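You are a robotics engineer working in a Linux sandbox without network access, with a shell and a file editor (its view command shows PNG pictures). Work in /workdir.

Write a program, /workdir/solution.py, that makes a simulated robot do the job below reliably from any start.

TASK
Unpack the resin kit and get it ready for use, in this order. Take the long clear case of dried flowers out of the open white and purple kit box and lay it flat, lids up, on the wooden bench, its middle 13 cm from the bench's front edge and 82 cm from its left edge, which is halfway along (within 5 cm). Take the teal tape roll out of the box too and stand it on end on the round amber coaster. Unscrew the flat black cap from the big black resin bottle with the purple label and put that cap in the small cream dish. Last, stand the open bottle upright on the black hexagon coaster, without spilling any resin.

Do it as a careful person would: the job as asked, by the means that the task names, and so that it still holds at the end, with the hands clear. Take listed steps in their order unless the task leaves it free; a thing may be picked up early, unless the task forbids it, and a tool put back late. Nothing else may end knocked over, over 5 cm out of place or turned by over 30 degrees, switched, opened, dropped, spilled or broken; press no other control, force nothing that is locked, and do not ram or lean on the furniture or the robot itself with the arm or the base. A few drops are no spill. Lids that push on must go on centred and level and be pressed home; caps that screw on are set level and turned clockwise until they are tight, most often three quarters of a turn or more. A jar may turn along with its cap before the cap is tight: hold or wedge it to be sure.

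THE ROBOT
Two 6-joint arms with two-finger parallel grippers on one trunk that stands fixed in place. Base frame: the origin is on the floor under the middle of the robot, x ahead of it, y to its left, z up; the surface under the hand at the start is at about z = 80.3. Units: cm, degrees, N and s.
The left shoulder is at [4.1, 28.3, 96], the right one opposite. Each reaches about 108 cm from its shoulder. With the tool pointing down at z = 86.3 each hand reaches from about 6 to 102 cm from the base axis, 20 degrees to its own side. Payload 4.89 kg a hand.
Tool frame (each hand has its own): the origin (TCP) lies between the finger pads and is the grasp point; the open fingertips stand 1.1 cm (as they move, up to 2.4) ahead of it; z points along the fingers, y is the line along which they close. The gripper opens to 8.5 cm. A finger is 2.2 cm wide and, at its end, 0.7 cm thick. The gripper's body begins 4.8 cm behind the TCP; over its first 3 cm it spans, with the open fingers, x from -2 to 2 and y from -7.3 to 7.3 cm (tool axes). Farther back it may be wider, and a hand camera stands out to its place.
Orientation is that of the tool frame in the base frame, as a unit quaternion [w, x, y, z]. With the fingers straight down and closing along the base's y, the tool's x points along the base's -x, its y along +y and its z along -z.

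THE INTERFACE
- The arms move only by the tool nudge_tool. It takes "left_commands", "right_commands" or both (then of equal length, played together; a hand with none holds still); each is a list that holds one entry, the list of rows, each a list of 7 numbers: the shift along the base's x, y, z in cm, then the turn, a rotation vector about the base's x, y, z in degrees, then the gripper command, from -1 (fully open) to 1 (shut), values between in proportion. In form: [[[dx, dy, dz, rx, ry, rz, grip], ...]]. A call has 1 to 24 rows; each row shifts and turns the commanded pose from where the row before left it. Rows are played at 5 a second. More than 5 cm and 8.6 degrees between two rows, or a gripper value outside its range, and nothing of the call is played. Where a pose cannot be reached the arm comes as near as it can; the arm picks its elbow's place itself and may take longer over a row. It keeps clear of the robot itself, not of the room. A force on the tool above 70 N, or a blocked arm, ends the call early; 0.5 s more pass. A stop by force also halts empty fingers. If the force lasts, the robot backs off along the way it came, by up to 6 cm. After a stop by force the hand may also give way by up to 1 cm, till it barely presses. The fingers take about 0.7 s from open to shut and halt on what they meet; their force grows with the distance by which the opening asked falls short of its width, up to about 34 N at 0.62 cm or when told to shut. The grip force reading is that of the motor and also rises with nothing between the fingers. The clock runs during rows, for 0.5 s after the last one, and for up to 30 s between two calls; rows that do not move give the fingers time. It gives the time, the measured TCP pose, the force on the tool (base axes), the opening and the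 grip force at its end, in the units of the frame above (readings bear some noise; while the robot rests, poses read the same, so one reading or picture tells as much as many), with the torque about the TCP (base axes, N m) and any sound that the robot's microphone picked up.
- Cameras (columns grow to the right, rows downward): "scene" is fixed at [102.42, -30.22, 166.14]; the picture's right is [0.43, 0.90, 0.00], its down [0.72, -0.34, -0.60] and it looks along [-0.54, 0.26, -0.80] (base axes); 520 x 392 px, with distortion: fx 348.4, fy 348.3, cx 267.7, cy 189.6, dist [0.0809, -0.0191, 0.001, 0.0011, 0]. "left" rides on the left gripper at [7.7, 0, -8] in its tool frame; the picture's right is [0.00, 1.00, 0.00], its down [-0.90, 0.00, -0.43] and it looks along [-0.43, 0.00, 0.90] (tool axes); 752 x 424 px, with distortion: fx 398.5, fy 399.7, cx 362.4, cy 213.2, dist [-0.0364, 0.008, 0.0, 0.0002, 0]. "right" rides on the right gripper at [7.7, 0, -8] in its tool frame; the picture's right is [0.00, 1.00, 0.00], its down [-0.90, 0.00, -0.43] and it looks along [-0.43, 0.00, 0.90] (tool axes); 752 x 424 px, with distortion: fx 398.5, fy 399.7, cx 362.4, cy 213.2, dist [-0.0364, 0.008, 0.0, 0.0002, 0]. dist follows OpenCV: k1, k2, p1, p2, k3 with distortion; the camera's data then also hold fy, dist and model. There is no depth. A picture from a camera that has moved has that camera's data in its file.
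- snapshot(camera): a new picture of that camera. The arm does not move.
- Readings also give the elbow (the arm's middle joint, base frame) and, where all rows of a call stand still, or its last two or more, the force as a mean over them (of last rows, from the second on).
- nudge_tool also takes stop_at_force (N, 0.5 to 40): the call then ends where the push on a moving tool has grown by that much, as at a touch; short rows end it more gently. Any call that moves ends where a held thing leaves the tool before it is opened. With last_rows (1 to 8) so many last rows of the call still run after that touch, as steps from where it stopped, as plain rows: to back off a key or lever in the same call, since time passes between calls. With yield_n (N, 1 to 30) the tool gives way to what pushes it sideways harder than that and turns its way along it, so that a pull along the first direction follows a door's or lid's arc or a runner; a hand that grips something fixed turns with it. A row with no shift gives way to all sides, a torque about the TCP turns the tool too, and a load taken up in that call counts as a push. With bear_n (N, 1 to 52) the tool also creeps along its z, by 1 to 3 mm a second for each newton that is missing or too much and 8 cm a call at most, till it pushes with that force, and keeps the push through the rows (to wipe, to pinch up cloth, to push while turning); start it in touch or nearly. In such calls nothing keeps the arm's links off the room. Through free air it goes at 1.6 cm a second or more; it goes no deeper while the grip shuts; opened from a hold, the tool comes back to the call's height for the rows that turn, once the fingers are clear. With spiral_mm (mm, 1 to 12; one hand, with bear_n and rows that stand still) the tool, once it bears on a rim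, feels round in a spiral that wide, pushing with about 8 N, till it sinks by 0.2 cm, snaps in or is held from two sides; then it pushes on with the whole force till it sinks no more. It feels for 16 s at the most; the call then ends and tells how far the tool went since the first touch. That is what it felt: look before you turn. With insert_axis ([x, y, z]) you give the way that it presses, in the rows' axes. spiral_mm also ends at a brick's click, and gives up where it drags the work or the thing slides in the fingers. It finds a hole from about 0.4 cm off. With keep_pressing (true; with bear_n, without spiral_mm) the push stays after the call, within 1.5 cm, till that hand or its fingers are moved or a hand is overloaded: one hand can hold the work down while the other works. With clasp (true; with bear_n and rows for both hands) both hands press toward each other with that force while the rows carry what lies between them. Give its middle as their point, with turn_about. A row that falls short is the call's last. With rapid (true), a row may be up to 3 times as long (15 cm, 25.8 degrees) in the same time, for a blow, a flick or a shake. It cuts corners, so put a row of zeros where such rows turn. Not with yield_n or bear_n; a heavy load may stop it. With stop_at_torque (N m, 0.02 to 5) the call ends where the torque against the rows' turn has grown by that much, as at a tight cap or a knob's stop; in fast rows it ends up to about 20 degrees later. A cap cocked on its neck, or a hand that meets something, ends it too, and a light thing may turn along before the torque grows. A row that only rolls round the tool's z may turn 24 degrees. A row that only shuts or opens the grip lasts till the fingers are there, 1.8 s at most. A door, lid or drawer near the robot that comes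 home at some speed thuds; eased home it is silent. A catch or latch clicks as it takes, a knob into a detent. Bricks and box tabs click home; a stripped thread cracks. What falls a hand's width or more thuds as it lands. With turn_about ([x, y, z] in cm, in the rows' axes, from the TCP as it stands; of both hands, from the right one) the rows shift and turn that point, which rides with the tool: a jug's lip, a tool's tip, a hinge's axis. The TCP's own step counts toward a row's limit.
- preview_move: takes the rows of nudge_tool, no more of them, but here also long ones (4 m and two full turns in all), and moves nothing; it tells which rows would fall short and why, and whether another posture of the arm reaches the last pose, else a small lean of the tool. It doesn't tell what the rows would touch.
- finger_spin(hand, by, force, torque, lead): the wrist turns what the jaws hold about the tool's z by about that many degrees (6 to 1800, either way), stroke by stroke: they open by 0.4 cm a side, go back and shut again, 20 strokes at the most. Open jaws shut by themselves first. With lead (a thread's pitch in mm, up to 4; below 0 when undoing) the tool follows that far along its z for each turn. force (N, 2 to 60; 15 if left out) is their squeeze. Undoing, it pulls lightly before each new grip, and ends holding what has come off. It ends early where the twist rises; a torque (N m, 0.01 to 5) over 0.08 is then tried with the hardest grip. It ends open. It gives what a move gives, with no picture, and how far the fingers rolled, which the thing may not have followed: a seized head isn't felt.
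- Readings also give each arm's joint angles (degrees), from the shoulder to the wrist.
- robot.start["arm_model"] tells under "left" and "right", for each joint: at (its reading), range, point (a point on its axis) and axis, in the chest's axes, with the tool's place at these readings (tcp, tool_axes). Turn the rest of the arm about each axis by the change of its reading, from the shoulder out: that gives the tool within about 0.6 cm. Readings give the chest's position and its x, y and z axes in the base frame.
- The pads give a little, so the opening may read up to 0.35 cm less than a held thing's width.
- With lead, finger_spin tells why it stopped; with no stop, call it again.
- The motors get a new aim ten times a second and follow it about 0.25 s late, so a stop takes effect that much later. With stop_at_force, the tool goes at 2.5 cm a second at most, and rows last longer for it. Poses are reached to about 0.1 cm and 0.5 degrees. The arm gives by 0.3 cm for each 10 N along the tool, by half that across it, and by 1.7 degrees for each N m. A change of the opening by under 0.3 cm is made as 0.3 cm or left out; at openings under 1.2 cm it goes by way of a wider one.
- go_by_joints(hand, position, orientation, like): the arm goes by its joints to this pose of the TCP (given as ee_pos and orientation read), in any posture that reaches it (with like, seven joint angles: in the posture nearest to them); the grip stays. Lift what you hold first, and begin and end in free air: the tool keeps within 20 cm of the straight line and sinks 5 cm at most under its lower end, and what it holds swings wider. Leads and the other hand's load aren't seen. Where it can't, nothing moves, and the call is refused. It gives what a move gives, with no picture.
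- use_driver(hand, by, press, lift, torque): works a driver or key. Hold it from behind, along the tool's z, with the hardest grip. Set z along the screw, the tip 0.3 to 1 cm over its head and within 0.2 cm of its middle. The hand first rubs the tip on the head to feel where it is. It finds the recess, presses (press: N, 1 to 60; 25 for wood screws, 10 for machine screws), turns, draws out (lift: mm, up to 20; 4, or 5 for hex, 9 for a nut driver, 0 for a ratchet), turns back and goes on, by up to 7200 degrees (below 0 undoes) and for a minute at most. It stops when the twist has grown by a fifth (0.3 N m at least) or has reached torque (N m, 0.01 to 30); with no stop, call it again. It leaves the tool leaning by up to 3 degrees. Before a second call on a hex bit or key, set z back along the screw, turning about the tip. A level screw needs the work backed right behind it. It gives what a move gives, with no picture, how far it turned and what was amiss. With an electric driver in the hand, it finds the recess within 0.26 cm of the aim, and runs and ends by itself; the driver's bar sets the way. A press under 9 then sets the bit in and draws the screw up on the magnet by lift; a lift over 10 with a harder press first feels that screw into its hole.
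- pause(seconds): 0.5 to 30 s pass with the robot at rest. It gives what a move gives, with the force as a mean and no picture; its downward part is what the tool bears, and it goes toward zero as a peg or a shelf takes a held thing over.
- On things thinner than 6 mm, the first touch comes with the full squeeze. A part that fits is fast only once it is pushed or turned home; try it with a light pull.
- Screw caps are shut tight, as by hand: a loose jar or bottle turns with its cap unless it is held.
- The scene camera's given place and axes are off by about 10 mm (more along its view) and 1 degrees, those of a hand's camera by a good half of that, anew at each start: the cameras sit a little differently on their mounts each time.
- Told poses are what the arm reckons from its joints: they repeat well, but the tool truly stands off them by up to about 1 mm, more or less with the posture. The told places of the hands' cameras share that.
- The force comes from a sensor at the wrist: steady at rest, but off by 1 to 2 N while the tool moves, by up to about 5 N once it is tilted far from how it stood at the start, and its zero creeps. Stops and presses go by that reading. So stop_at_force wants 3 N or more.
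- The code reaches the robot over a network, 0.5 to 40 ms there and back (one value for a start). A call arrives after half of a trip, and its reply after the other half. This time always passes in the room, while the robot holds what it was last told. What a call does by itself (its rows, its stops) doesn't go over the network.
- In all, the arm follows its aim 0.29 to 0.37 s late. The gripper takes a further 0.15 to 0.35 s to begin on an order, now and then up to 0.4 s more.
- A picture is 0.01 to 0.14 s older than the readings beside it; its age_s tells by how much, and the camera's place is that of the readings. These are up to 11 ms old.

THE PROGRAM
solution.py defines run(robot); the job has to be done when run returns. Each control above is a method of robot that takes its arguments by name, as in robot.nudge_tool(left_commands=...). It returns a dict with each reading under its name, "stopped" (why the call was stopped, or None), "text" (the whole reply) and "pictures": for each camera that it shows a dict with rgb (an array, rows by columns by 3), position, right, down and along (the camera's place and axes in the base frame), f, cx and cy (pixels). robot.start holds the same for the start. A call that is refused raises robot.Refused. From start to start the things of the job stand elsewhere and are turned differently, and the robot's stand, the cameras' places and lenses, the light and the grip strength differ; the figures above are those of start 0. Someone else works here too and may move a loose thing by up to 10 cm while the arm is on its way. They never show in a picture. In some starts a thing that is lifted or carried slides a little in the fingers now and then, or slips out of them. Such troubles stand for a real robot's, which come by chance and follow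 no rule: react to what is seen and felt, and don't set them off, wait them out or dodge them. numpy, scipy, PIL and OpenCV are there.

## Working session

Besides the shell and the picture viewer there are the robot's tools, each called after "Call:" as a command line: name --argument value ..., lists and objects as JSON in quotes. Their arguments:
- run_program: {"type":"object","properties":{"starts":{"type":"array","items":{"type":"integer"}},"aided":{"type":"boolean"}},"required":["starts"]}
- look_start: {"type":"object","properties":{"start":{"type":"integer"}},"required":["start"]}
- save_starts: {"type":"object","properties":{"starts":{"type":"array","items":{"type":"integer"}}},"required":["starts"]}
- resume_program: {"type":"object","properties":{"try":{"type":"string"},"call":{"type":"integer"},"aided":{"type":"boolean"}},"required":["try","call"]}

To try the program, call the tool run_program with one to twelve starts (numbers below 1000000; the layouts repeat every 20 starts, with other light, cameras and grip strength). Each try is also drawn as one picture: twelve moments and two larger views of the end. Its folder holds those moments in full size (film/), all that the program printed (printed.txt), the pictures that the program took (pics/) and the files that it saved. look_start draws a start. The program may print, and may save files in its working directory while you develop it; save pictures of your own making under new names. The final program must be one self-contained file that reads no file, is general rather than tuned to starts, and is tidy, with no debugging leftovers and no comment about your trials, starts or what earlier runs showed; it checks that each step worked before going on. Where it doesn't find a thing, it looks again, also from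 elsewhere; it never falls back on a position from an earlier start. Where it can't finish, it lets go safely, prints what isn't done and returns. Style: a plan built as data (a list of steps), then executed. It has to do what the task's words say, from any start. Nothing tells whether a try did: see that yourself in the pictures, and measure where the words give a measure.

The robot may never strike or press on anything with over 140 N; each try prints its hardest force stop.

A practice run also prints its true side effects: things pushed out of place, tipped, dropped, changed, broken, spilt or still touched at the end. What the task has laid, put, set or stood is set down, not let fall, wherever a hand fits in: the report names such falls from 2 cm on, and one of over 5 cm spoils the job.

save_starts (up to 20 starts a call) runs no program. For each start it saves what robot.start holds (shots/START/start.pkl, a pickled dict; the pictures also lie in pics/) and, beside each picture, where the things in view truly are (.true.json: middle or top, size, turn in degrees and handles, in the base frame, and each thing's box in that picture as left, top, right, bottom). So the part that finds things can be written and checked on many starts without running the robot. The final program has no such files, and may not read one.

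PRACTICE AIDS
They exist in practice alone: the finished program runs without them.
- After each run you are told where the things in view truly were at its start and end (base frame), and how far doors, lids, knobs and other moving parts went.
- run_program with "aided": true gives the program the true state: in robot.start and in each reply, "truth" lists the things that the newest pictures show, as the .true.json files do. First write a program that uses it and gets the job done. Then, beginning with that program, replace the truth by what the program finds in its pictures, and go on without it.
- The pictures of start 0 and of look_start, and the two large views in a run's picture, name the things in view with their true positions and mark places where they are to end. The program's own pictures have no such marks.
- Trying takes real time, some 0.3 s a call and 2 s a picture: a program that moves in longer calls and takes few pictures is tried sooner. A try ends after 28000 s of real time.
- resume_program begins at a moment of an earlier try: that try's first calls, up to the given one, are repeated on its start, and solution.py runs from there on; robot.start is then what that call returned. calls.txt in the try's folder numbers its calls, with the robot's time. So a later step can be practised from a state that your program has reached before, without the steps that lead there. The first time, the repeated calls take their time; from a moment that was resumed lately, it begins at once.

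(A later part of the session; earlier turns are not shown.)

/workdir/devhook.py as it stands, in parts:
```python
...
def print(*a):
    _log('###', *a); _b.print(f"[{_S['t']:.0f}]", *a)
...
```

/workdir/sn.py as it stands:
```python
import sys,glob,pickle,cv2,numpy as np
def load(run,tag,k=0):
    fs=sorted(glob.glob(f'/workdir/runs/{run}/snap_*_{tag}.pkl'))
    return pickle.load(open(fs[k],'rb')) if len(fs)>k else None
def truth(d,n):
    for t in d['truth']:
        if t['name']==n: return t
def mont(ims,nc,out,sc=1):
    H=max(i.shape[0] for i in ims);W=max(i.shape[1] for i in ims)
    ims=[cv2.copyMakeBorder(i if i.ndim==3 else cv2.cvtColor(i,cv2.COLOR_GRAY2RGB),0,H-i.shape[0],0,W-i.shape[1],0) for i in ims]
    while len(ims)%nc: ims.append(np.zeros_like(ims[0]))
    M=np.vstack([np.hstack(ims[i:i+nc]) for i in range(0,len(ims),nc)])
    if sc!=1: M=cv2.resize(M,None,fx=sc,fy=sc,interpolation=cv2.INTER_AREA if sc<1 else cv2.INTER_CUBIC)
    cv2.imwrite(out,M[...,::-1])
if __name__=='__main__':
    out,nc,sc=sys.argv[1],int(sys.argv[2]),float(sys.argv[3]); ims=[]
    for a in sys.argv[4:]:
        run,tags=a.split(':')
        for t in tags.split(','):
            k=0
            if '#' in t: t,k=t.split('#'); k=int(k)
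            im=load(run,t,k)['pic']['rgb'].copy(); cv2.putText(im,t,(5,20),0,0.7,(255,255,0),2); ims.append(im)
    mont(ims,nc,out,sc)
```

```bash
cd /workdir; cat p5_job.py; cat devhook.py; cat build.sh lg.sh
```

```text
# ---------------------------------------------------------------- the job

CASE_SPOT, WORKING_SPOT = "the case's spot", "the working spot"
CASE_FROM_CORNER = np.array([13.0, -82.0, 0.0])
STEADY_YAW = -95.0

# x, y towards the hand's own side, y offset, distance, yaw, lean; the first two show the bench's edges
SURVEY_VIEWS = ((44, 38, 0, 55, 0, 0), (50, 26, 0, 55, 0, 0), (82, 20, -5, 52, 0, 25),
                (64, 18, -8, 32, 70, 25), (64, 18, -8, 42, 0, 5), (64, 18, -8, 32, -70, 25))
# distance, yaw, lean
CLOSE_VIEWS = ((30, 0, 40), (32, 50, 30), (32, -50, 30), (48, 0, 15))
SWEEP_POINTS = tuple((x, y, BENCH_Z) for x in (48, 76) for y in (-60, -30, 0, 30, 55))
# the heights at which the foot is sought of what may lie in the box
FEET_IN_BOX = {CASE: (80.0, 82.5, 85.0), TAPE: (80.0, 82.5, 85.0)}


class Job:
    """The two hands, what they have seen, and the things they can do."""

    def __init__(self, robot):
        readings = dict(robot.start)
        self.hands = self.left, self.right = Hand(robot, "left", readings), Hand(robot, "right", readings)
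        self.poses, self.last_shot = {}, {}
        self.map, self.surveys = None, 0

    def use(self, hand):
        for other in self.hands:
            if other is not hand:
                other.park()
        return hand

    def hand_for(self, *things):
        """The hand that has the least far to reach."""
        if BOTTLE in things or OPEN_BOTTLE in things or CAP in things:
            return self.right
        points = [self.poses[thing] for thing in things if thing in self.poses] or [(60, 0)]
        return min(self.hands, key=lambda hand: max(gap(hand.shoulder, point) for point in points))

    def let_go(self):
        for hand in (self.right, self.left):
            if hand.holding:
                below = self.map.clutter[self.map.grid.index(hand.position)]
                self.poses[hand.holding] = np.r_[at_height(hand.position, BENCH_Z + 0.3 + below / 2), hand.yaw]
            hand.let_go()

    # ------------------------------------------------------------ looking

    def survey(self):
        """Correct both cameras, find the bench's corner and the things, and map the rest."""
        extra, self.surveys = 4 * self.surveys, self.surveys + 1
        shots = []
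        for hand in self.hands:
            self.use(hand)
            pictures = []
            for x, y, offset, distance, yaw, lean in SURVEY_VIEWS:
                hand.face((x - extra / 2, (y + extra) * hand.outward + offset, BENCH_Z), distance + extra, yaw, lean)
                pictures.append(hand.picture())
            rough = [Shot(picture, hand.opening) for picture in pictures]
            mount = calibrate(rough)
            if mount is None:
                raise Setback(f"the {hand.side} camera shows too little detail")
            hand.mount = mount
            hand.wood = np.median(np.concatenate([shot.log_colour()[shot.clear > 0] for shot in rough[:2]]), 0)
            shots.append([Shot(picture, hand.opening, mount, hand.wood) for picture in pictures])
        corner = bench_corner(shots[0][:2] + shots[1][:2])
        if corner is None:
            raise Setback("the bench's corner is not in view")
        shots = shots[0] + shots[1]
        self.poses = {}
        for shape in (CASE, TAPE, BOTTLE, AMBER, HEXAGON, DISH):
            self.spot(shape, shots, Grid.around((64, -5), 36, 78, 0.25))
        self.map = BenchMap(shots, corner, {shape: pose for shape, pose in self.poses.items() if pose[2] < BENCH_Z + 1})
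        self.poses[CASE_SPOT] = np.r_[placed(CASE_FROM_CORNER, corner), corner[3] + 90]

    def is_surveyed(self):
        return self.map is not None

    def spot(self, shape, shots, grid):
        """Note where the pictures show the thing within the grid; tells whether they do.

        Less evidence is needed for the place where it is expected.
        """
        last, feet = self.poses.get(shape), (BENCH_Z + 0.3,)
        if last is None or last[2] > BENCH_Z + 1.5 or gap(last, grid.centre) > 1:
            feet = FEET_IN_BOX.get(shape, feet)
        score, pose = locate(shape, shots, grid, feet)
        seen = score > shape.sure
        if last is not None:
            near_score, near = refine(shape, last, shots, (0.8, 0.35, 0.12), len(feet) > 1)
            if gap(near, last) < 1.5 and near_score > max(0.7 * shape.sure, seen * (score - 0.08)):
                seen, pose = True, (pose if seen and gap(pose, near) < 1 and score > near_score else near)
        if seen:
            self.poses[shape], self.last_shot[shape] = pose, shots[-1]
        return seen

    def inspect(self, hand, shape):
        """Look for the thing about where it last was, from one side after the other."""
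        last = self.poses[shape]
        broadside = nearest_angle(last[3] + 90, 0) if shape.period == 180 else 0
        for distance, yaw, lean in CLOSE_VIEWS:
            self.use(hand).face(last[:3] + shape.height / 2 * UP, distance, broadside + yaw, lean)
            if self.spot(shape, [hand.look()], Grid.around(last, distance / 2 + 3, distance / 2 + 3, 0.25)):
                return True
        return False

    def sweep(self, shape):
        """Look for the thing all over the bench."""
        for point in sorted(SWEEP_POINTS, key=lambda point: gap(point, self.poses.get(shape, (0, 0)))):
            hand = self.use(self.left if point[1] > 0 else self.right)
            hand.face(point, 48, 0, 15)
            if self.spot(shape, [hand.look()], Grid.around(point, 22, 26, 0.25)):
                return True
        return False

    def find(self, hand, shape):
        if not (shape in self.poses and self.inspect(hand, shape) or self.sweep(shape) and self.inspect(hand, shape)):
            raise Setback(f"the {shape.name} is nowhere to be seen")

    def rests_on(self, shape, place):
        """Whether the pictures show the thing at its place."""
        hand = self.hand_for(shape, place)
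        if hand.holding:
            return False
        if isinstance(place, Shape):
            self.find(hand, place)
        self.find(hand, shape)
        return gap(self.poses[shape], self.poses[place]) < (1.6 if isinstance(place, Shape) else 3.0)

    # ------------------------------------------------------------ picking up and setting down

    def heights(self, *left_out):
        return self.map.heights([placed(shape.body, pose) for shape, pose in self.poses.items()
                                 if isinstance(shape, Shape) and shape not in left_out])

    def headroom(self, shape, yaws, *left_out):
        """For each place, how high a carried thing must be for it and the hand to pass over what is there."""
        grasp, heights = GRASPS[shape], self.heights(shape, *left_out)
        margin = 0.3 if grasp.weight else 2.5
        load = ring(np.abs(shape.body[:, 0]).max() + margin, grasp.width / 2 + margin, 0)
        under_load, under_hand = (self.map.swept(heights, np.vstack([placed(outline, [0, 0, 0, yaw]) for yaw in yaws]))
                                  for outline in (load, rectangle(-11, 7, -7.5, 7.5)))
        return np.maximum(under_load + grasp.travel, under_hand - grasp.height - 2)

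    def pick(self, hand, shape, towards):
        """Take the thing, just seen from aside, after a second look from above; the hand's yaw is about towards."""
        def yaw_for(pose):
            return nearest_angle(pose[3], towards) if shape.period else towards

        grasp, pose, aside = GRASPS[shape], self.poses[shape], self.last_shot[shape]
        over = pose[:3] + (shape.height + 9.5) * UP - 3 * heading(bearing(pose[:2] - hand.shoulder))
        hand.move([at_height(over, max(over[2], SAFE_Z)), over], yaw_for(pose), 0, rest=2)
        above = hand.look()
        if not self.spot(shape, [aside, above], Grid.around(pose, 12, 12, 0.25)):
            raise Setback(f"the {shape.name} has been moved")
        pose = self.poses[shape]
        hand.jaws(grasp.opening)
        hand.reach(pose[:3] + max(shape.height + 3.5, grasp.height + 2.5) * UP, yaw_for(pose), 0)
        if agreement(shape, pose, [hand.look()], 0.7) < shape.sure / 2:
            raise Setback(f"the {shape.name} has been moved")
        hand.feel_way(pose[:3] + grasp.height * UP)
        hand.shut_on(shape)
        if grasp.weight:
            hand.take_up()

    def carry(self, hand, place, yaw, short=0.0):
        """Carry the load to so far short of the place, round what lies on the way.

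        A light thing goes as low as that allows. The bottle stays just clear of the bench, so that it cannot fall
        far, and is weighed every few cm.
        """
        shape, goal, yaws = hand.holding, self.poses[place], (hand.yaw, yaw)
        grasp = GRASPS[shape]
        path = self.map.route(hand.position, goal, self.headroom(shape, yaws, place) > grasp.travel + 0.1)
        path = path[:max(1, sum(gap(point, goal) >= short for point in path))]
        if grasp.weight:
            hops = int(lengths_along(path)[-1] / 2.5) + 1
            for point, angle in zip(resample(path, hops), np.linspace(*yaws, hops + 1)[1:]):
                if not hand.move(at_height(point, hand.position[2]), angle, step=1, rest=3) or not hand.bears_load():
                    hand.take_up()
        else:
            headroom = self.headroom(shape, yaws)[self.map.grid.index(path)]
            path[:, 2] = BENCH_Z + grasp.height + np.maximum.accumulate(headroom[::-1])[::-1]
            if not (hand.move(path[0], step=1) and hand.move(path, yaw, step=1.5, rest=2)):
                raise Setback(f"the way of the {shape.name} is blocked")

    def deliver(self, hand, place):
        """Bring the load over a coaster or dish, looking again on the way, as that may be moved or brushed."""
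        heavy = GRASPS[hand.holding].weight
        self.carry(hand, place, hand.yaw, short=10)
        for _ in range(12):
            expected = self.poses[place]
            seen = self.spot(place, [hand.look()], Grid.around(expected, 18, 18, 0.25))
            remaining = gap(hand.position, self.poses[place])
            if remaining < 0.8:
                if seen:
                    return
                break
            if heavy and gap(expected, self.poses[place]) > 1:
                hand.take_up()
            self.carry(hand, place, hand.yaw, short=remaining - 4 if heavy else 0)
        raise Setback(f"the {place.name} is not under the {hand.holding.name}")

    def transfer(self, shape, place):
        """Put the thing on a coaster, in the dish or on a spot of the bench."""
        hand = self.hand_for(shape, place)
        if isinstance(place, Shape):
            if not hand.holding:
                self.pick(hand, shape, -90 if self.poses[place][1] > self.poses[shape][1] else 90)
            self.deliver(hand, place)
        else:
            self.pick(hand, shape, -90 * hand.outward)
            self.carry(hand, place, nearest_angle(self.poses[place][3], hand.yaw))
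        self.let_go()

    # ------------------------------------------------------------ opening the bottle

    def working_spots(self):
        """The mask of the places where both hands can work on the bottle."""
        bench, heights = self.map, self.heights(BOTTLE)
        points, upright = bench.grid.points(), [0, 0, 0, STEADY_YAW]
        foot = placed(BOTTLE.outer, upright)
        level = (bench.swept(~bench.wood, foot) == 0) | (bench.swept(~bench.mat, foot) == 0)
        free = (bench.swept(heights, foot) == 0) & (bench.swept(heights, placed(rectangle(-19, 0, -7.5, 7.5), upright)) < 2.5)
        to_coaster, to_dish = ((self.poses[shape][:3] - points) @ turn("z", STEADY_YAW) for shape in (HEXAGON, DISH))
        apart = (np.linalg.norm(to_coaster[..., :2], axis=2) > 11) & ((to_dish[..., 0] > 13) | (np.abs(to_dish[..., 1]) > 18))
        in_reach = (points[..., 0] < 72) & (np.abs(points[..., 1] + 8) < 27) & (bench.margin > 7)
        return level & free & apart & in_reach

    def bottle_is_handy(self, others=(DISH, HEXAGON)):
        for shape in (*others, BOTTLE):
            self.find(self.right, shape)
        bottle = self.poses[BOTTLE]
        return self.working_spots()[self.map.grid.index(bottle)] and abs(nearest_angle(bottle[3] - STEADY_YAW, 0)) < 15

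    def bring_bottle(self):
        """Carry the shut bottle to a working spot near its coaster, on bare wood if there is one."""
        bench, room = self.map, self.map.room(~self.working_spots())
        ways, _ = bench.ways_from(self.poses[BOTTLE], self.headroom(BOTTLE, [STEADY_YAW]) > GRASPS[BOTTLE].travel + 0.1)
        onward = np.linalg.norm((bench.grid.points() - self.poses[HEXAGON][:3])[..., :2], axis=2)
        cost = 0.4 * ways + onward + 25 * bench.mat + 30 * np.maximum(1.5 - room, 0)
        self.poses[WORKING_SPOT] = np.r_[bench.grid.place(*np.unravel_index(cost.argmin(), cost.shape)), STEADY_YAW]
        self.transfer(BOTTLE, WORKING_SPOT)

    def steady_bottle(self):
        """Hold the bottle from the left, low down; gives the place of its foot's middle."""
        left, right, pose = self.left, self.right, self.poses[BOTTLE]
        right.move(pose[:3] + 22.5 * UP, nearest_angle(pose[3], STEADY_YAW) + 180, 0, rest=2)
        left.jaws(GRASPS[BOTTLE].opening)
        for back in (14, 8):
            yaw = nearest_angle(pose[3], STEADY_YAW)
            hold = at_height(pose, self.map.floor(pose) + 4.7) - 1.6 * heading(yaw)
            left.reach(hold - back * pointing_down(yaw, -50)[:, 2], yaw, -50)
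            if back == 14:
                if not self.spot(BOTTLE, [self.last_shot[BOTTLE], right.look()], Grid.around(pose, 12, 12, 0.25)):
                    raise Setback("the resin bottle has been moved")
                pose = self.poses[BOTTLE]
        left.steadying = True
        left.feel_way(hold)
        left.jaws(0)
        if abs(left.opening - GRASPS[BOTTLE].width) > 0.4:
            raise Setback("the left hand has not got the resin bottle")
        across = left.axes[:, 1]
        foot = at_height(pose[:3] - (pose[:3] - left.position) @ across * across, self.map.floor(pose))
        self.poses[BOTTLE] = np.r_[foot, left.angles[0]]
        return foot

    def unscrew(self):
        """Turn the cap anticlockwise, stroke by stroke, until a light pull lifts it off."""
        if not self.bottle_is_handy(others=()):
            self.bring_bottle()
            return
        foot, hand, grasp = self.steady_bottle(), self.right, GRASPS[CAP]
        middle = self.left.yaw + 180
        hand.jaws(grasp.opening)
        hand.reach(foot + (BOTTLE.height + 4) * UP, middle - 55, 0)
        hand.feel_way(foot + (BOTTLE.height - CAP.height + grasp.height) * UP)
        for _ in range(12):
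            hand.shut_on(CAP)
            hand.move(hand.position + 0.09 * UP, middle + 55, 0, rest=2)
            seat = hand.position
            self.poses[OPEN_BOTTLE] = self.poses.pop(BOTTLE)
            if hand.move(seat + 0.8 * UP, step=0.15, stop_at_force=5):
                hand.move(seat + 2 * UP, middle, step=0.5)
                return
            self.poses[BOTTLE], hand.holding = self.poses.pop(OPEN_BOTTLE), None
            hand.jaws(grasp.width + 1.3)
            hand.move(seat, middle - 55)
        raise Setback("the cap does not come off")

    def cap_is_off(self):
        return OPEN_BOTTLE in self.poses


# ---------------------------------------------------------------- the plan

@dataclass(frozen=True)
class Step:
    what: str
    act: Callable
    is_done: Callable
    things: tuple = ()


PLAN = [
    Step("look over the bench", Job.survey, Job.is_surveyed),
    Step("lay the flower case on the bench", Job.transfer, Job.rests_on, (CASE, CASE_SPOT)),
    Step("stand the tape roll on the amber coaster", Job.transfer, Job.rests_on, (TAPE, AMBER)),
    Step("bring the bottle to where both hands can work on it", Job.bring_bottle, Job.bottle_is_handy),
    Step("unscrew the cap", Job.unscrew, Job.cap_is_off),
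    Step("put the cap in the cream dish", Job.transfer, Job.rests_on, (CAP, DISH)),
    Step("stand the open bottle on the hexagon coaster", Job.transfer, Job.rests_on, (OPEN_BOTTLE, HEXAGON)),
]
ATTEMPTS = 6


def achieve(robot, job, step):
    """Work at a step until its check says that it is done, or the attempts are used up."""
    for attempts_left in range(ATTEMPTS, -1, -1):
        try:
            if step.is_done(job, *step.things):
                return True
            if attempts_left:
                step.act(job, *step.things)
        except (Setback, robot.Refused) as trouble:
            print(f"{step.what}: {trouble}")
            job.let_go()
    return False


def first_failure(robot, job, steps):
    return next((step for step in steps if not achieve(robot, job, step)), None)


def run(robot):
    job = Job(robot)
    try:
        failed = first_failure(robot, job, PLAN)
        undone = PLAN[PLAN.index(failed):] if failed else [
            step for step in PLAN[:-1] if step.things and not achieve(robot, job, step)]
    finally:
        job.let_go()
        job.use(None)
    for step in undone:
        print("Not done:", step.what)
    if not undone:
        print("All done.")


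# ================= dev hook (not part of the final file)
import pickle as _pk, builtins as _b, time as _time
_NAMES = {CASE: 'dried flower case', TAPE: 'teal tape roll', AMBER: 'amber resin coaster', HEXAGON: 'black hexagon coaster',
          DISH: 'cream trinket dish', BOTTLE: 'black resin bottle', OPEN_BOTTLE: 'black resin bottle', CAP: 'flat black cap'}
_T, _S = {}, dict(n=0, calls=0, job=None, t=0)
def _log(*a):
    with open('log.txt', 'a') as f: f.write(' '.join(map(str, a)) + '\n')
def print(*a):
    _log('###', *a); _b.print(f"[{_S['t']:.0f}]", *a)
def _r(v, n=2): return np.round(np.asarray(v, float), n).tolist()
def _who(k=2):
    import sys
    f, out = sys._getframe(k), []
    while f and len(out) < 3:
        n = f.f_code.co_name
        if n not in ('play', 'move', 'picture', 'look', 'w', '<genexpr>', '<listcomp>', 'nudge_tool', 'snapshot'): out.append(n)
        f = f.f_back
    return '<'.join(out)
class _Proxy:
    def __init__(s, r): s.r = r; s.start = r.start; s.Refused = r.Refused; s.note(r.start)
    def note(s, r):
        job = _S['job']; held = [_NAMES.get(h.holding) for h in job.hands] if job else []
        for t in r.get('truth', []):
            o, n = _T.get(t['name']), t['name']
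            if o and 'centre' in t and n in _NAMES.values() and n not in held and not (n == 'flat black cap' and 'black resin bottle' in held):
                if np.linalg.norm(np.array(t['centre']) - o['centre']) > 1.2 and n not in _S.get('was', []):
                    print('MOVED', n, o['centre'], '->', t['centre'], t['yaw'], t['tilt'])
            _T[n] = t
        if job: _S['was'] = held + ['flat black cap'] * ('black resin bottle' in held) if any(held) or 'let_go' not in _who(2) else _S.get('was', [])
    def nudge_tool(s, **k):
        h = 'left' if 'left_commands' in k else 'right'
        r = s.r.nudge_tool(**k); s.note(r); _S['calls'] += 1; _S['t'] = r['time_s']
        job = _S['job']; hand = job.left if h == 'left' else job.right; x = ''
        t = _T.get(_NAMES.get(hand.holding))
        if t: x = f"rel={_r(np.array(t['centre']) - r[h + '_ee_pos'], 1)} yaw={t['yaw']} tilt={t['tilt']}"
        st = (r['stopped'] or '').replace('the force on the tool changed by as much as was asked', 'TOUCH').split(';')[0]
        extra = [f'{a}: {v}'[:90] for a, v in r.items() if not a.startswith(('left_', 'right_', 'chest', 'left joints', 'right joints', 'stopped')) and a not in ('text', 'stopped', 'time_s', 'truth', 'pictures')]
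        _log(f"{_S['calls']:3d} {r['time_s']:6.1f} {_who():32s} {h[0]} p={r[h+'_ee_pos']} F={r[h+'_wrist_force']} w={r[h+'_width']}", x, st, extra or '')
        if 0 and 'feel_way' in _who() and not _S.get('k'): _S['k'] = 1; _log('KEYS', r['text'])
        return r
    def snapshot(s, camera):
        r = s.r.snapshot(camera=camera); s.note(r); _S['calls'] += 1
        job = _S['job']; hand = job.left if camera == 'left' else job.right
        tag = _who().split('<')[0]
        _pk.dump(dict(pic=r['pictures'][camera], truth=list(_T.values()), width=hand.opening, mount=hand.mount, wood=hand.wood,
                      held=hand.holding and (hand.holding.name, hand.load_pose)), open(f"snap_{_S['n']:02d}_{camera}_{tag}.pkl", 'wb'))
        _log(f"{_S['calls']:3d} snap {_S['n']} {camera} {tag}"); _S['n'] += 1
        return r
def _err(shape, pose):
    t = _T.get(_NAMES.get(shape))
    if t is None or pose is None: return ''
    e = _r(pose[:3] - np.r_[t['centre'][:2], t['foot_top_z'][0]])
    return f"err={e}" + (f" dyaw={nearest_angle(pose[3] - t['yaw'], 0):.1f}" if shape.period == 180 else '')
_locate, _refine, _agreement, _Job_init, _run = locate, refine, agreement, Job.__init__, run
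def locate(shape, shots, *a, **k):
    t = _time.process_time(); r = _locate(shape, shots, *a, **k)
    _log(f"      LOC {shape.name} n={len(shots)} s={r[0]:.2f}", None if r[1] is None else _r(r[1], 1), _err(shape, r[1]), f'{_time.process_time() - t:.1f}s'); return r
def refine(shape, *a):
    r = _refine(shape, *a)
    if _who(1).startswith('refine<spot'): _log(f"      NEAR {shape.name} s={r[0]:.2f}", _r(r[1], 1), _err(shape, r[1]))
    return r
def agreement(shape, pose, shots, reach=0.0):
    r = _agreement(shape, pose, shots, reach)
    if reach == 0.7: _log(f"      AGREE {shape.name} s={r:.2f}")
    return r
def _init(self, robot): _Job_init(self, robot); _S['job'] = self
Job.__init__ = _init
def run(robot):
    _run(_Proxy(robot))
#!/bin/bash
cd /workdir
cat p[0-9]_*.py > solution.py
[ "$1" = dev ] && cat devhook.py >> solution.py
python3 -c "import ast;ast.parse(open('solution.py').read())" && wc -l solution.py
#!/bin/bash
# lg.sh run from to : compact log
grep -v "snap\|face<\|jaws<face\|^left_\|^right_\|^chest\|KEYS" /workdir/runs/$1/log.txt | sed 's/<achieve//; s/<transfer//; s/  */ /g; s/stopped in row [0-9]* ([a-z]* hand): //' | cut -c1-${4:-170} | sed -n "$2,$3p"
```

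```bash
cd /workdir; cat runs/011_start30/printed.txt | head -30; grep -n "" runs/011_start30/log.txt | sed 's/<achieve//; s/  */ /g' | cut -c1-190 | sed -n 75,135p
```

```text
[164] bring the bottle to where both hands can work on it: the hexagon coaster is nowhere to be seen
[180] bring the bottle to where both hands can work on it: the hexagon coaster is nowhere to be seen
[197] bring the bottle to where both hands can work on it: the hexagon coaster is nowhere to be seen
[214] bring the bottle to where both hands can work on it: the hexagon coaster is nowhere to be seen
[230] bring the bottle to where both hands can work on it: the hexagon coaster is nowhere to be seen
[247] bring the bottle to where both hands can work on it: the hexagon coaster is nowhere to be seen
[264] bring the bottle to where both hands can work on it: the hexagon coaster is nowhere to be seen
[265] Not done: bring the bottle to where both hands can work on it
[265] Not done: unscrew the cap
[265] Not done: put the cap in the cream dish
[265] Not done: stand the open bottle on the hexagon coaster
75: 56 snap 19 left pick
76: AGREE tape roll s=0.86
77: 57 110.7 feel_way<pick<transfer l p=[77.0, 4.9, 86.58] F=[-0.2, -0.1, 0.7] w=7.03 
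78: 58 112.3 jaws<shut_on<pick l p=[76.99, 4.9, 86.6] F=[-0.5, 0.1, 1.0] w=4.51 rel=[-0.1, 0.1, -1.4] yaw=-90.0 tilt=0 
79: 59 114.6 carry<deliver<transfer l p=[76.99, 4.9, 94.41] F=[-0.3, -0.3, -0.3] w=4.51 rel=[0.0, 0.1, -1.3] yaw=-90.0 tilt=0 
80: 60 120.1 carry<deliver<transfer l p=[59.13, 20.68, 87.39] F=[0.2, -0.2, -0.1] w=4.48 rel=[-0.0, 0.1, -1.3] yaw=-84.0 tilt=0 
81: 61 122.8 carry<deliver<transfer l p=[48.5, 25.01, 87.37] F=[-0.2, -0.4, 0.0] w=4.48 rel=[-0.1, 0.1, -1.3] yaw=-84.0 tilt=0 
82: 62 snap 20 left deliver
83: LOC amber coaster n=1 s=0.78 [38.4, 25.2, 80.3, 0.0] err=[0.21, -0.02, 0.3] 0.1s
84: NEAR amber coaster s=0.78 [38.4, 25.2, 80.3, 0.0] err=[0.2, -0.02, 0.3]
85: 63 123.8 carry<deliver<transfer l p=[48.49, 25.02, 88.34] F=[-0.1, -0.3, -0.3] w=4.48 rel=[-0.1, 0.1, -1.3] yaw=-84.0 tilt=0 
86: 64 126.3 carry<deliver<transfer l p=[38.41, 25.19, 88.26] F=[-0.1, -0.6, 0.0] w=4.48 rel=[-0.1, 0.1, -1.3] yaw=-84.0 tilt=0 
87: 65 snap 21 left deliver
88: LOC amber coaster n=1 s=0.86 [38.2, 25.1, 80.3, 0.0] err=[0.03, -0.06, 0.3] 0.1s
89: NEAR amber coaster s=0.86 [38.2, 25.1, 80.3, 0.0] err=[0.03, -0.05, 0.3]
90: 66 127.8 let_go<let_go<transfer l p=[38.41, 25.19, 88.26] F=[0.3, -0.1, -0.3] w=4.48 
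91: 67 132.1 touch_down<let_go<let_go l p=[38.43, 25.17, 84.39] F=[-0.4, -0.3, 1.3] w=4.45 stopped in row 19 (left hand): TOUCH 
92: 68 133.7 jaws<let_go<let_go l p=[38.43, 25.17, 84.38] F=[-0.8, 0.1, 0.6] w=5.04 
93: 69 135.6 jaws<let_go<let_go l p=[38.43, 25.17, 84.39] F=[-0.5, 0.1, 0.6] w=7.03 
94: 70 137.5 rise<let_go<let_go l p=[38.36, 25.2, 97.02] F=[-0.2, -0.4, 0.1] w=7.03 
95: 71 139.2 jaws<face<inspect l p=[38.38, 25.2, 97.01] F=[-0.2, -0.3, -0.2] w=8.51 
96: 72 142.6 face<inspect<find l p=[28.41, 25.22, 97.67] F=[0.2, 0.0, 0.1] w=8.51 
97: 73 snap 22 left inspect
98: LOC amber coaster n=1 s=0.71 [38.1, 25.1, 80.3, 0.0] err=[-0.09, -0.12, 0.3] 0.1s
99: NEAR amber coaster s=0.71 [38.1, 25.1, 80.3, 0.0] err=[-0.1, -0.11, 0.3]
100: 74 144.0 face<inspect<find l p=[28.58, 25.09, 99.86] F=[0.1, -0.3, -0.6] w=8.51 
101: 75 snap 23 left inspect
102: LOC tape roll n=1 s=0.70 [38.9, 25.2, 80.3, 0.0] err=[0.53, -0.09, -0.4] 0.1s
103: NEAR tape roll s=0.70 [38.9, 25.2, 80.3, -90.1] err=[0.53, -0.09, -0.4]
104: 76 146.7 park<use<inspect l p=[40.03, 56.0, 112.04] F=[-0.2, -0.2, 0.2] w=8.51 
105: 77 148.5 face<inspect<find r p=[26.43, -51.55, 99.15] F=[0.4, 0.4, -0.5] w=8.51 ['right hand out of reach, approached as far as the arm can: row 6 (row 6: the arm would mee']
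106: 78 snap 24 right inspect
107: LOC cream dish n=1 s=0.91 [35.2, -51.4, 80.3, 0.0] err=[-0.24, -0.06, 0.3] 0.1s
108: NEAR cream dish s=0.91 [35.2, -51.4, 80.3, 0.0] err=[-0.23, -0.05, 0.3]
109: 79 149.6 face<inspect<find r p=[26.47, -51.43, 99.16] F=[1.0, 0.9, -0.6] w=8.51 ['right hand out of reach, approached as far as the arm can: row 1 (row 1: the arm would mee']
110: 80 snap 25 right inspect
111: LOC hexagon coaster n=1 s=0.36 [61.0, -16.3, 80.3, 29.0] err=[24.7, -22.27, 0.3] 0.1s
112: NEAR hexagon coaster s=0.00 [36.4, 5.8, 80.3, 37.8] err=[0.08, -0.16, 0.3]
113: 81 150.6 face<inspect<find r p=[26.47, -51.43, 99.16] F=[0.8, 0.8, -0.4] w=8.51 ['right hand out of reach, approached as far as the arm can: row 1 (row 1: the arm would mee']
114: 82 snap 26 right inspect
115: LOC hexagon coaster n=1 s=0.00 [55.1, 17.8, 80.3, 0.0] err=[18.83, 11.84, 0.3] 0.1s
116: NEAR hexagon coaster s=0.00 [36.4, 5.8, 80.3, 37.8] err=[0.08, -0.16, 0.3]
117: 83 151.6 face<inspect<find r p=[26.4, -51.29, 99.18] F=[0.3, 0.7, 0.2] w=8.51 ['right hand out of reach, approached as far as the arm can: row 1 (row 1: the arm would mee']
118: 84 snap 27 right inspect
119: LOC hexagon coaster n=1 s=0.22 [46.6, -19.3, 80.3, -9.3] err=[10.26, -25.32, 0.3] 0.1s
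120: NEAR hexagon coaster s=0.00 [36.4, 5.8, 80.3, 37.8] err=[0.08, -0.16, 0.3]
121: 85 152.6 face<inspect<find r p=[26.4, -51.29, 99.18] F=[0.4, 0.7, 0.0] w=8.51 ['right hand out of reach, approached as far as the arm can: row 1 (row 1: the arm would mee']
122: 86 snap 28 right inspect
123: LOC hexagon coaster n=1 s=0.35 [61.1, -15.4, 80.3, 32.2] err=[24.76, -21.36, 0.3] 0.2s
124: NEAR hexagon coaster s=0.00 [36.4, 5.8, 80.3, 37.8] err=[0.08, -0.16, 0.3]
125: 87 153.8 face<sweep<find r p=[26.81, -49.89, 99.69] F=[1.0, 0.5, -0.2] w=8.51 ['right hand out of reach, approached as far as the arm can: row 1 (row 1: the arm would mee']
126: 88 snap 29 right sweep
127: LOC hexagon coaster n=1 s=0.35 [61.2, -13.4, 80.3, 29.0] err=[24.89, -19.4, 0.3] 0.2s
128: NEAR hexagon coaster s=0.00 [36.4, 5.8, 80.3, 37.8] err=[0.08, -0.16, 0.3]
129: 89 154.9 park<use<sweep r p=[26.83, -49.91, 99.68] F=[1.0, 0.9, -0.6] w=8.51 ['right hand out of reach, approached as far as the arm can: row 1 (row 1: the arm would mee']
130: 90 157.4 face<sweep<find l p=[41.71, 29.97, 117.15] F=[0.0, 0.3, 0.7] w=8.51 
131: 91 snap 30 left sweep
132: LOC hexagon coaster n=1 s=0.77 [36.4, 6.0, 80.3, 37.3] err=[0.06, 0.02, 0.3] 0.2s
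133: NEAR hexagon coaster s=0.77 [36.4, 6.0, 80.3, 37.5] err=[0.06, 0.02, 0.3]
134: 92 159.7 park<use<inspect l p=[39.99, 56.03, 111.94] F=[-0.4, -0.4, 0.2] w=8.51 
135: 93 160.6 face<inspect<find r p=[26.88, -49.8, 99.66] F=[0.5, 0.9, 0.2] w=8.51 ['right hand out of reach, approached as far as the arm can: row 1 (row 1: the arm would mee']
```

```bash
cd /workdir; python3 st.py 011; cat sv.py
```

```text
011_start23 regrips [] heard [] short 0 inspects 24
011_start24 regrips [] heard [] short 1 inspects 27
011_start25 regrips [] heard [] short 0 inspects 24
011_start26 regrips ['369.8:feel_way'] heard [] short 0 inspects 24
011_start28 regrips [] heard [] short 1 inspects 25
011_start30 regrips [] heard [] short 78 inspects 69
011_start33 regrips ['180.3:feel_way'] heard [] short 0 inspects 24
011_start34 regrips [] heard [] short 0 inspects 25
011_start35 regrips [] heard [] short 0 inspects 28
011_start36 regrips [] heard [] short 0 inspects 24
011_start37 regrips [] heard [] short 0 inspects 26
011_start38 regrips [] heard [] short 1 inspects 26
amber coaster   deliver        n= 24 s min 0.50 (start23) med 0.85 | exy max 0.33 (start36) | ez max 0.30
amber coaster   inspect        n= 36 s min 0.67 (start28) med 0.70 | exy max 0.40 (start33) | ez max 0.30
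amber coaster   survey         n= 12 s min 0.94 (start30) med 0.96 | exy max 0.38 (start30) | ez max 0.30
cap             agree          n=  2 s min 0.88 (start35) med 0.89 | exy max 0.00 (start35) | ez max 0.00
cap             inspect        n= 24 s min 0.37 (start37) med 0.67 | exy max 0.57 (start38) | ez max 0.30
cap             pick           n=  2 s min 0.45 (start35) med 0.51 | exy max 0.33 (start35) | ez max 0.30
cream dish      deliver        n= 22 s min 0.40 (start37) med 0.79 | exy max 0.40 (start24) | ez max 0.30
cream dish      inspect        n= 53 s min 0.82 (start37) med 0.89 | exy max 0.46 (start36) | ez max 0.30
cream dish      survey         n= 12 s min 0.84 (start24) med 0.95 | exy max 0.40 (start36) | ez max 0.30
flower case     agree          n= 12 s min 0.68 (start36) med 0.78 | exy max 0.00 (start23) | ez max 0.00
flower case     inspect        n= 35 s min 0.52 (start25) med 0.63 | exy max 0.47 (start33) | ez max 0.48
flower case     pick           n= 12 s min 0.70 (start35) med 0.78 | exy max 0.24 (start35) | ez max 0.28
flower case     survey         n= 12 s min 0.62 (start37) med 0.74 | exy max 0.49 (start33) | ez max 0.29
hexagon coaster deliver        n= 44 s min 0.30 (start35) med 0.64 | exy max 0.47 (start35) | ez max 0.30
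hexagon coaster inspect        n=102 s min 0.00 (start28) med 0.00 | exy max 0.53 (start26) | ez max 0.30
hexagon coaster survey         n= 12 s min 0.69 (start33) med 0.77 | exy max 0.29 (start33) | ez max 0.30
hexagon coaster sweep          n= 14 s min 0.00 (start30) med 0.39 | exy max 0.18 (start30) | ez max 0.30
open bottle     agree          n= 11 s min 0.84 (start26) med 0.86 | exy max 0.00 (start23) | ez max 0.00
open bottle     inspect        n= 27 s min 0.31 (start24) med 0.65 | exy max 1.90 (start24) | ez max 0.30
open bottle     pick           n= 11 s min 0.82 (start37) med 0.85 | exy max 0.28 (start38) | ez max 0.00
resin bottle    agree          n= 11 s min 0.60 (start24) med 0.63 | exy max 0.00 (start23) | ez max 0.00
resin bottle    inspect        n= 33 s min 0.54 (start23) med 0.65 | exy max 0.45 (start36) | ez max 0.30
resin bottle    pick           n= 11 s min 0.81 (start38) med 0.84 | exy max 0.28 (start38) | ez max 0.00
resin bottle    steady_bottle  n= 11 s min 0.69 (start26) med 0.74 | exy max 0.25 (start38) | ez max 0.30
resin bottle    survey         n= 12 s min 0.71 (start38) med 0.81 | exy max 0.24 (start38) | ez max 0.00
tape roll       agree          n= 13 s min 0.69 (start35) med 0.86 | exy max 0.00 (start23) | ez max 0.00
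tape roll       inspect        n= 36 s min 0.66 (start33) med 0.74 | exy max 0.73 (start24) | ez max 0.65
tape roll       pick           n= 13 s min 0.66 (start35) med 0.71 | exy max 0.26 (start33) | ez max 0.33
tape roll       survey         n= 12 s min 0.64 (start30) med 0.68 | exy max 0.35 (start33) | ez max 0.60
# sv.py run n1,n2,.. ncols scale : montage of saved snaps
import sys,glob,pickle,cv2
from sn import mont
ims=[]
for a in sys.argv[1].split('+'):
    run,ns=a.split(':')
    for n in ns.split(','):
        f=glob.glob(f'/workdir/runs/{run}/snap_{int(n):02d}_*.pkl')[0]
        im=pickle.load(open(f,'rb'))['pic']['rgb'].copy(); cv2.putText(im,f.split('snap_')[1][:-4],(5,20),0,0.7,(255,255,0),2); ims.append(im)
mont(ims,int(sys.argv[2]),'view/a.png',float(sys.argv[3]))
```

```bash
cd /workdir; cat runs/011_start30/calls.txt | sed -n 74,82p | cut -c1-600; grep -h "out of reach" runs/011_start{24,28,38}/log.txt | cut -c1-300; cat kin.py; ls runs/011_start30 | grep -v snap
```

```text
74 144.0 s nudge_tool
75 144.1 s snapshot
76 146.7 s nudge_tool
77 148.5 s nudge_tool
78 148.6 s snapshot
79 149.6 s nudge_tool
80 149.6 s snapshot
81 150.6 s nudge_tool
82 150.6 s snapshot
217  402.0 face<inspect<find                r p=[43.22, 20.46, 122.69] F=[-0.7, 0.4, 0.2] w=8.52   ['right hand out of reach, approached as far as the arm can: row 7 (row 7: joint 3 at its en']
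118  221.6 face<inspect<find                r p=[32.93, -43.88, 98.18] F=[0.3, -0.3, -0.2] w=8.53   ['right hand out of reach, approached as far as the arm can: row 5 (row 5: the arm would mee']
117  217.9 face<inspect<find                r p=[32.94, -43.98, 98.21] F=[0.3, -0.5, -0.8] w=8.51   ['right hand out of reach, approached as far as the arm can: row 5 (row 5: the arm would mee']
import numpy as np, pickle
from scipy.spatial.transform import Rotation as Rot
from scipy.optimize import least_squares
from base import *
S=pickle.load(open('/workdir/shots/0/start.pkl','rb'))
IDX=[0,1,3,4,5,6]
def fk(h,q,pts=False):
    m=S['arm_model'][h]; R=np.eye(3); t=np.array([0,0,96.]); P=[]
    for k,i in enumerate(IDX):
        a=np.array(m['axis'][i]); p=np.array(m['point'][i])
        P.append(R@p+t)
        Q=Rot.from_rotvec(a/np.linalg.norm(a)*np.radians(q[k]-m['at'][i])).as_matrix()
        t=R@(p-Q@p)+t; R=R@Q
    out=(R@np.array(m['tcp'])+t, R@np.array(m['tool_axes']).T)
    return (out,P) if pts else out
def ik(h,p,R,q0=None):
    m=S['arm_model'][h]
    q0=np.array(m['at'])[IDX] if q0 is None else q0
    lo,hi=np.array(m['range'])[IDX].T
    def f(q):
        a,B=fk(h,q); return np.r_[a-p,Rot.from_matrix(B@R.T).as_rotvec()*30]
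    r=least_squares(f,np.clip(q0,lo+1e-3,hi-1e-3),bounds=(lo,hi))
    return r.x,np.linalg.norm(r.fun)
if __name__=='__main__':
    print(fk('left',[20.0, 65.6, 2.4, 55.7, 85.5, 19.5])[0])
    for dx in (5,10):
      for dy in (0,5,10):
        c=np.array([74.6+dx,-4.7+dy,87.5]); t=np.array([77.+dx,5+dy,86.5])
        s=''
        for h,yaw in (('left',-90),('right',90)):
            for up in (0,5,9):
                q,e=ik(h,c+[0,0,up],down(yaw)); s+=f' {h[0]}case+{up}: el{q[2]:.0f} e{e:.1f};'
        for up in (0,7,10):
            q,e=ik('left',t+[0,0,up],down(-90)); s+=f' tape+{up}: el{q[2]:.0f} e{e:.1f};'
        print(dx,dy,s)
        b=np.array([78.2+dx,-32+dy,88.5])
        print('   bottle',[ (up,ik('right',b+[0,0,up],down(75))[0].round(0)[2]) for up in (0,7,12)])
calls.txt
film
film.png
log.txt
pics
printed.txt
solution.py
```

View /workdir/runs/011_start30/film.png

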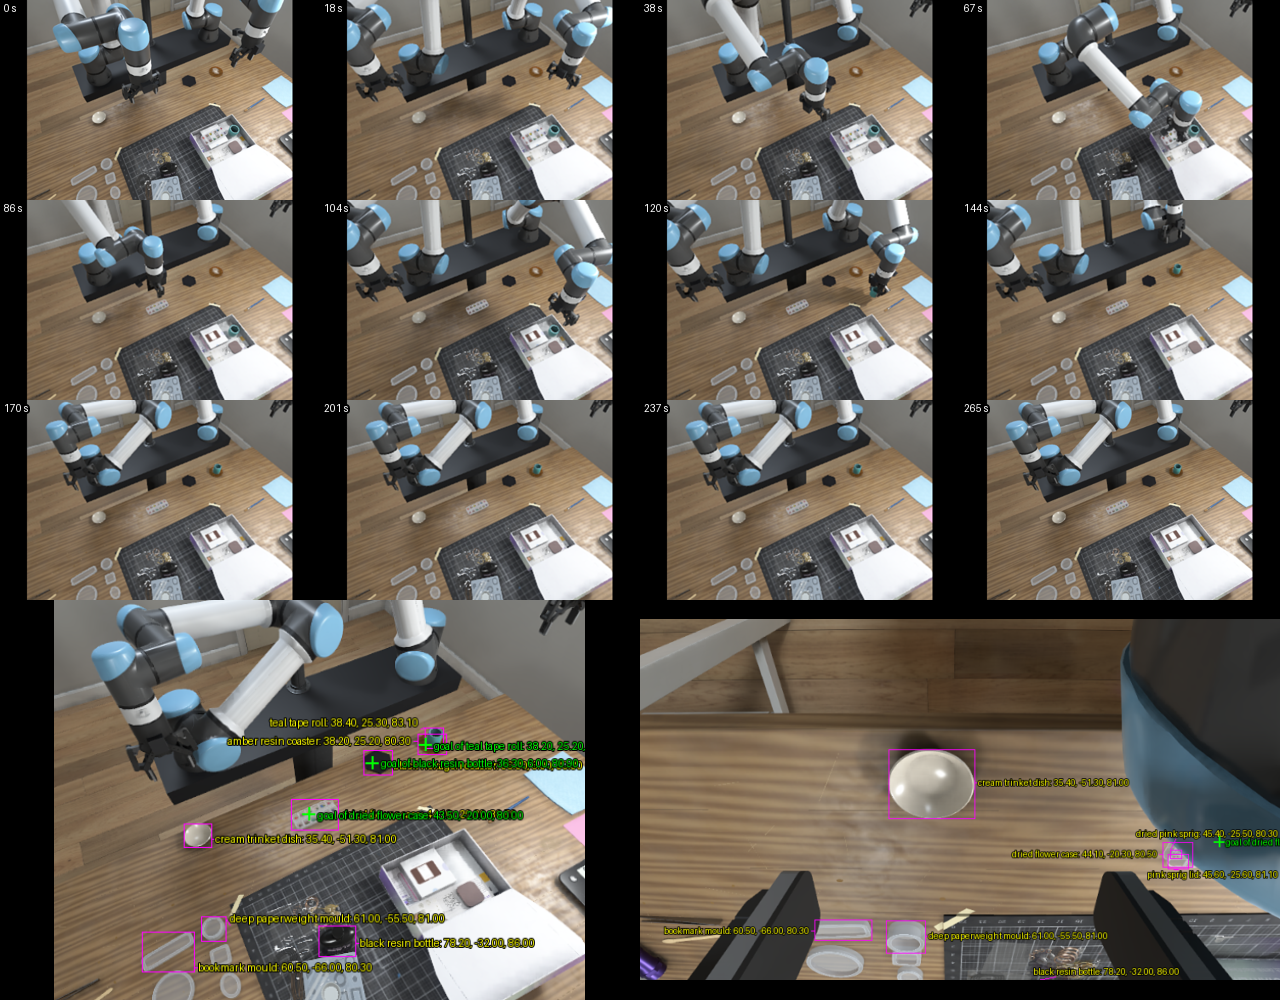

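```bash
cd /workdir; cp solution.py sol_dev_011.py; cat > solution.py <<'EOF'
import numpy as np
def run(robot):
    print(robot.start['text'][:1500])
    for d in ([3,0,0],[0,0,3],[0,-3,0],[0,3,0],[3,-1,3],[2,-2,0],[-3,0,0],[0,0,-3]):
        r=robot.preview_move(right_commands=[[d+[0,0,0,-1]]*3])
        print(d, r['text'][:400].replace('\n',' | '))
    try:
        r=robot.go_by_joints(hand='right',position=[40,-56,112],orientation=[0,0,1,0])
        print(r['text'][:1200])
    except robot.Refused as e: print('REFUSED',e)
EOF
```

```text
(no output)
```

Call:
resume_program --try "011_start30" --call 79 --aided true

```text
start 30: the program ran to its end; ended at 152 s after 9 calls; force stops 0; side effects: none; picture: runs/012_start30/film.png
truly, at the start (base frame, cm): dried flower case middle [74.6, -4.7, 85.9], turned -90.0 degrees; craft bench top [43.5, -20.0, 80.0], turned -90.0 degrees; teal tape roll middle [77.0, 5.0, 85.2], turned -90.0 degrees; amber resin coaster middle [38.2, 25.2, 80.3], turned 107.0 degrees; black resin bottle middle [78.2, -32.0, 86.0], turned -105.0 degrees; cream trinket dish middle [35.4, -51.3, 81.0], turned -102.0 degrees; black hexagon coaster middle [36.3, 6.0, 80.3], turned 157.0 degrees; flat black cap middle [78.2, -32.0, 91.4], turned -105.0 degrees; pink blossom lid middle [73.1, 0.6, 86.5], turned to -0.0 degrees (shut 0.0, open 100.0); dried pink blossom middle [73.3, 0.5, 85.7], turned 132.0 degrees; blue blossom lid middle [73.1, -1.5, 86.5], turned to -0.0 degrees (shut 0.0, open 100.0); small powder brush middle [68.8, 28.5, 80.4], turned -85.0 degrees; purple sprig lid middle [76.1, 0.6, 86.5], turned to -0.0 degrees (shut 0.0, open 100.0); dried blue blossom middle [73.1, -1.7, 85.7],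 turned -95.0 degrees; dried leaf middle [73.4, -1.3, 85.5], turned -65.0 degrees; dried purple sprig middle [75.9, 0.5, 85.7], turned 6.0 degrees
truly, at the end (base frame, cm): dried flower case middle [44.1, -20.3, 80.5], turned -90.0 degrees; craft bench top [43.5, -20.0, 80.0], turned -90.0 degrees; teal tape roll middle [38.4, 25.3, 83.1], turned -81.0 degrees; amber resin coaster middle [38.2, 25.2, 80.3], turned 107.0 degrees; black resin bottle middle [78.2, -32.0, 86.0], turned -105.0 degrees; cream trinket dish middle [35.4, -51.3, 81.0], turned -102.0 degrees; black hexagon coaster middle [36.3, 6.0, 80.3], turned 157.0 degrees; deep paperweight mould middle [61.0, -55.5, 81.0], turned -90.0 degrees; bookmark mould middle [60.5, -66.0, 80.3], turned -86.0 degrees; square tile mould middle [67.5, -56.0, 80.4], turned -96.0 degrees; red blossom lid middle [42.6, -25.6, 81.1], turned to -0.0 degrees (shut 0.0, open 100.0); blue wiping cloth middle [69.3, 49.8, 80.3], its own corners [[60.1, 57.7, 80.3], [61.3, 41.1, 80.4], [78.0, 42.1, 80.3], [76.8, 58.7, 80.3]], 100% lying open; pink sprig lid middle [45.6, -25.6, 81.1], turned to -0.0 degrees (shut 0.0, open 100.0); dried red blossom middle [42.7, -25.5, 80.3], turned 34.0 degrees; dried pink sprig middle [45.4, -25.5, 80.3], turned 107.0 degrees; dried leaf middle [45.4, -25.5, 80.2], turned -47.0 degrees
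truly, parts that move: pink blossom lid turns from 0 (shut) to 100 (open) degrees: -0 at the start, -0 to -0 on the way, -0 at the end; blue blossom lid turns from 0 (shut) to 100 (open) degrees: -0 at the start, -0 to -0 on the way, -0 at the end; purple sprig lid turns from 0 (shut) to 100 (open) degrees: -0 at the start, -0 to -0 on the way, -0 at the end; yellow sprig lid turns from 0 (shut) to 100 (open) degrees: -0 at the start, -0 to -0 on the way, -0 at the end; white blossom lid turns from 0 (shut) to 100 (open) degrees: -0 at the start, -0 to -0 on the way, 0 at the end; red blossom lid turns from 0 (shut) to 100 (open) degrees: -0 at the start, -0 to -0 on the way, -0 at the end; pink sprig lid turns from 0 (shut) to 100 (open) degrees: -0 at the start, -0 to -0 on the way, -0 at the end; purple blossom lid turns from 0 (shut) to 100 (open) degrees: -0 at the start, -0 to -0 on the way, -0 at the end
ip_force: 0.0
left_joint angles: [-43.9, -20.7, 0.0, 110.0, 89.4, 89.7, -44.0]
left_elbow: [-4.29, 31.12, 135.8]
right_ee_pos: [26.46, -51.44, 99.19]
right_orientation: [0.119, 0.0, 0.993, 0.002]
right_wrist_force: [1.0, 0.9, -0.6]
right_torque: [-0.13, 0.11, -0.04]
right_width: 8.51
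right_grip_force: 0.0
right_joint angles: [-82.6, -61.6, 0.0, 142.5, 82.5, 76.4, -82.4]
right_elbow: [1.9, -4.79, 116.19]
right hand out of reach, approached as far as the arm can: row 1 (row 1: the arm would meet the robot's body; short by 3.7 cm and 0.0 degrees)
right joints allow a turn about the tool's z of: [100.0, 0.0]
chest position: [0.01, 0.01, 96.01]
chest axes: [[1.0, 0.0, 0.0], [0.0, 1.0, 0.0], [0.0, 0.0, 1.0]]
[3, 0, 0] right hand would fall short: row 1, 2, 3 (row 1: the arm would meet the robot's body; short by 1.5 cm and 0.0 degrees; another posture of the arm reaches the last pose)
[0, 0, 3] every row is in reach
[0, -3, 0] every row is in reach
[0, 3, 0] right hand would fall short: row 1, 2, 3 (row 1: the arm would meet the robot's body; short by 3.0 cm and 0.0 degrees; no clear posture reaches the last pose from here; it does with the tool turned by [-10.0, 11.0, -3.0] degrees about the base axes)
[3, -1, 3] every row is in reach
[2, -2, 0] every row is in reach
[-3, 0, 0] right hand would fall short: row 1, 2, 3 (row 1: the arm would meet the robot's body; short by 3.0 cm and 0.0 degrees; no clear posture reaches the last pose from here; it does with the tool turned by [0.0, 30.0, 0.0] degrees about the base axes)
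[0, 0, -3] right hand would fall short: row 1, 2, 3 (row 1: the arm would meet the robot's body; short by 2.9 cm and 0.0 degrees; no clear posture reaches the last pose from here; it does with the tool turned by [-10.0, 11.0, -3.0] degrees about the base axes)
time_s: 151.5
left_ee_pos: [40.05, 56.0, 112.0]
left_orientation: [0.003, 0.001, 1.0, -0.002]
left_wrist_force: [-0.2, 0.0, 0.3]
left_torque: [0.0, -0.05, 0.01]
left_width: 8.51
left_grip_force: 0.1
left_joint angles: [-43.9, -20.7, 0.0, 110.0, 89.4, 89.7, -44.0]
left_elbow: [-4.29, 31.12, 135.8]
right_ee_pos: [40.03, -56.0, 111.98]
right_orientation: [-0.002, 0.001, 1.0, 0.0]
right_wrist_force: [-0.3, 0.3, 0.3]
right_torque: [-0.05, -0.05, 0.0]
right_width: 8.51
right_grip_force: 0.0
right_joint angles: [-43.6, -20.5, 0.0, 109.9, 89.3, 90.2, -43.6]
right_elbow: [-4.29, -31.18, 135.8]
chest position: [0.02, -0.0, 96.01]
chest axes: [[1.0, 0.0002, 0.0], [-0.0002, 1.0, 0.0], [0.0, 0.0, 1.0]]
```

```bash
cd /workdir
cat p1_geom.py > solution.py; cat >> solution.py <<'EOF'
def run(robot):
    r=robot.go_by_joints(hand='right',position=[50,-50,100],orientation=[0,0,1,0])
    p=np.array(r['right_ee_pos'])
    for z,pitch in ((98,-14.5),(83,0),(97,0)):
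        print(z,pitch)
        for x in (22,26,30,34,38):
            s=''
            for y in range(-75,0,7):
                d=np.array([x,y,z])-p
                t=robot.preview_move(right_commands=[[[0,d[1],0,0,pitch,0,-1],[d[0],0,d[2],0,0,0,-1]]])['text']
                s+=' .' if 'every row' in t else (' B' if 'body' in t else (' S' if 'itself' in t or 'own' in t else ' ?'))
                if s[-1]=='?': last=t
            print(x,s)
    try: print(last[:300])
    except: pass
EOF
```

```text
(no output)
```

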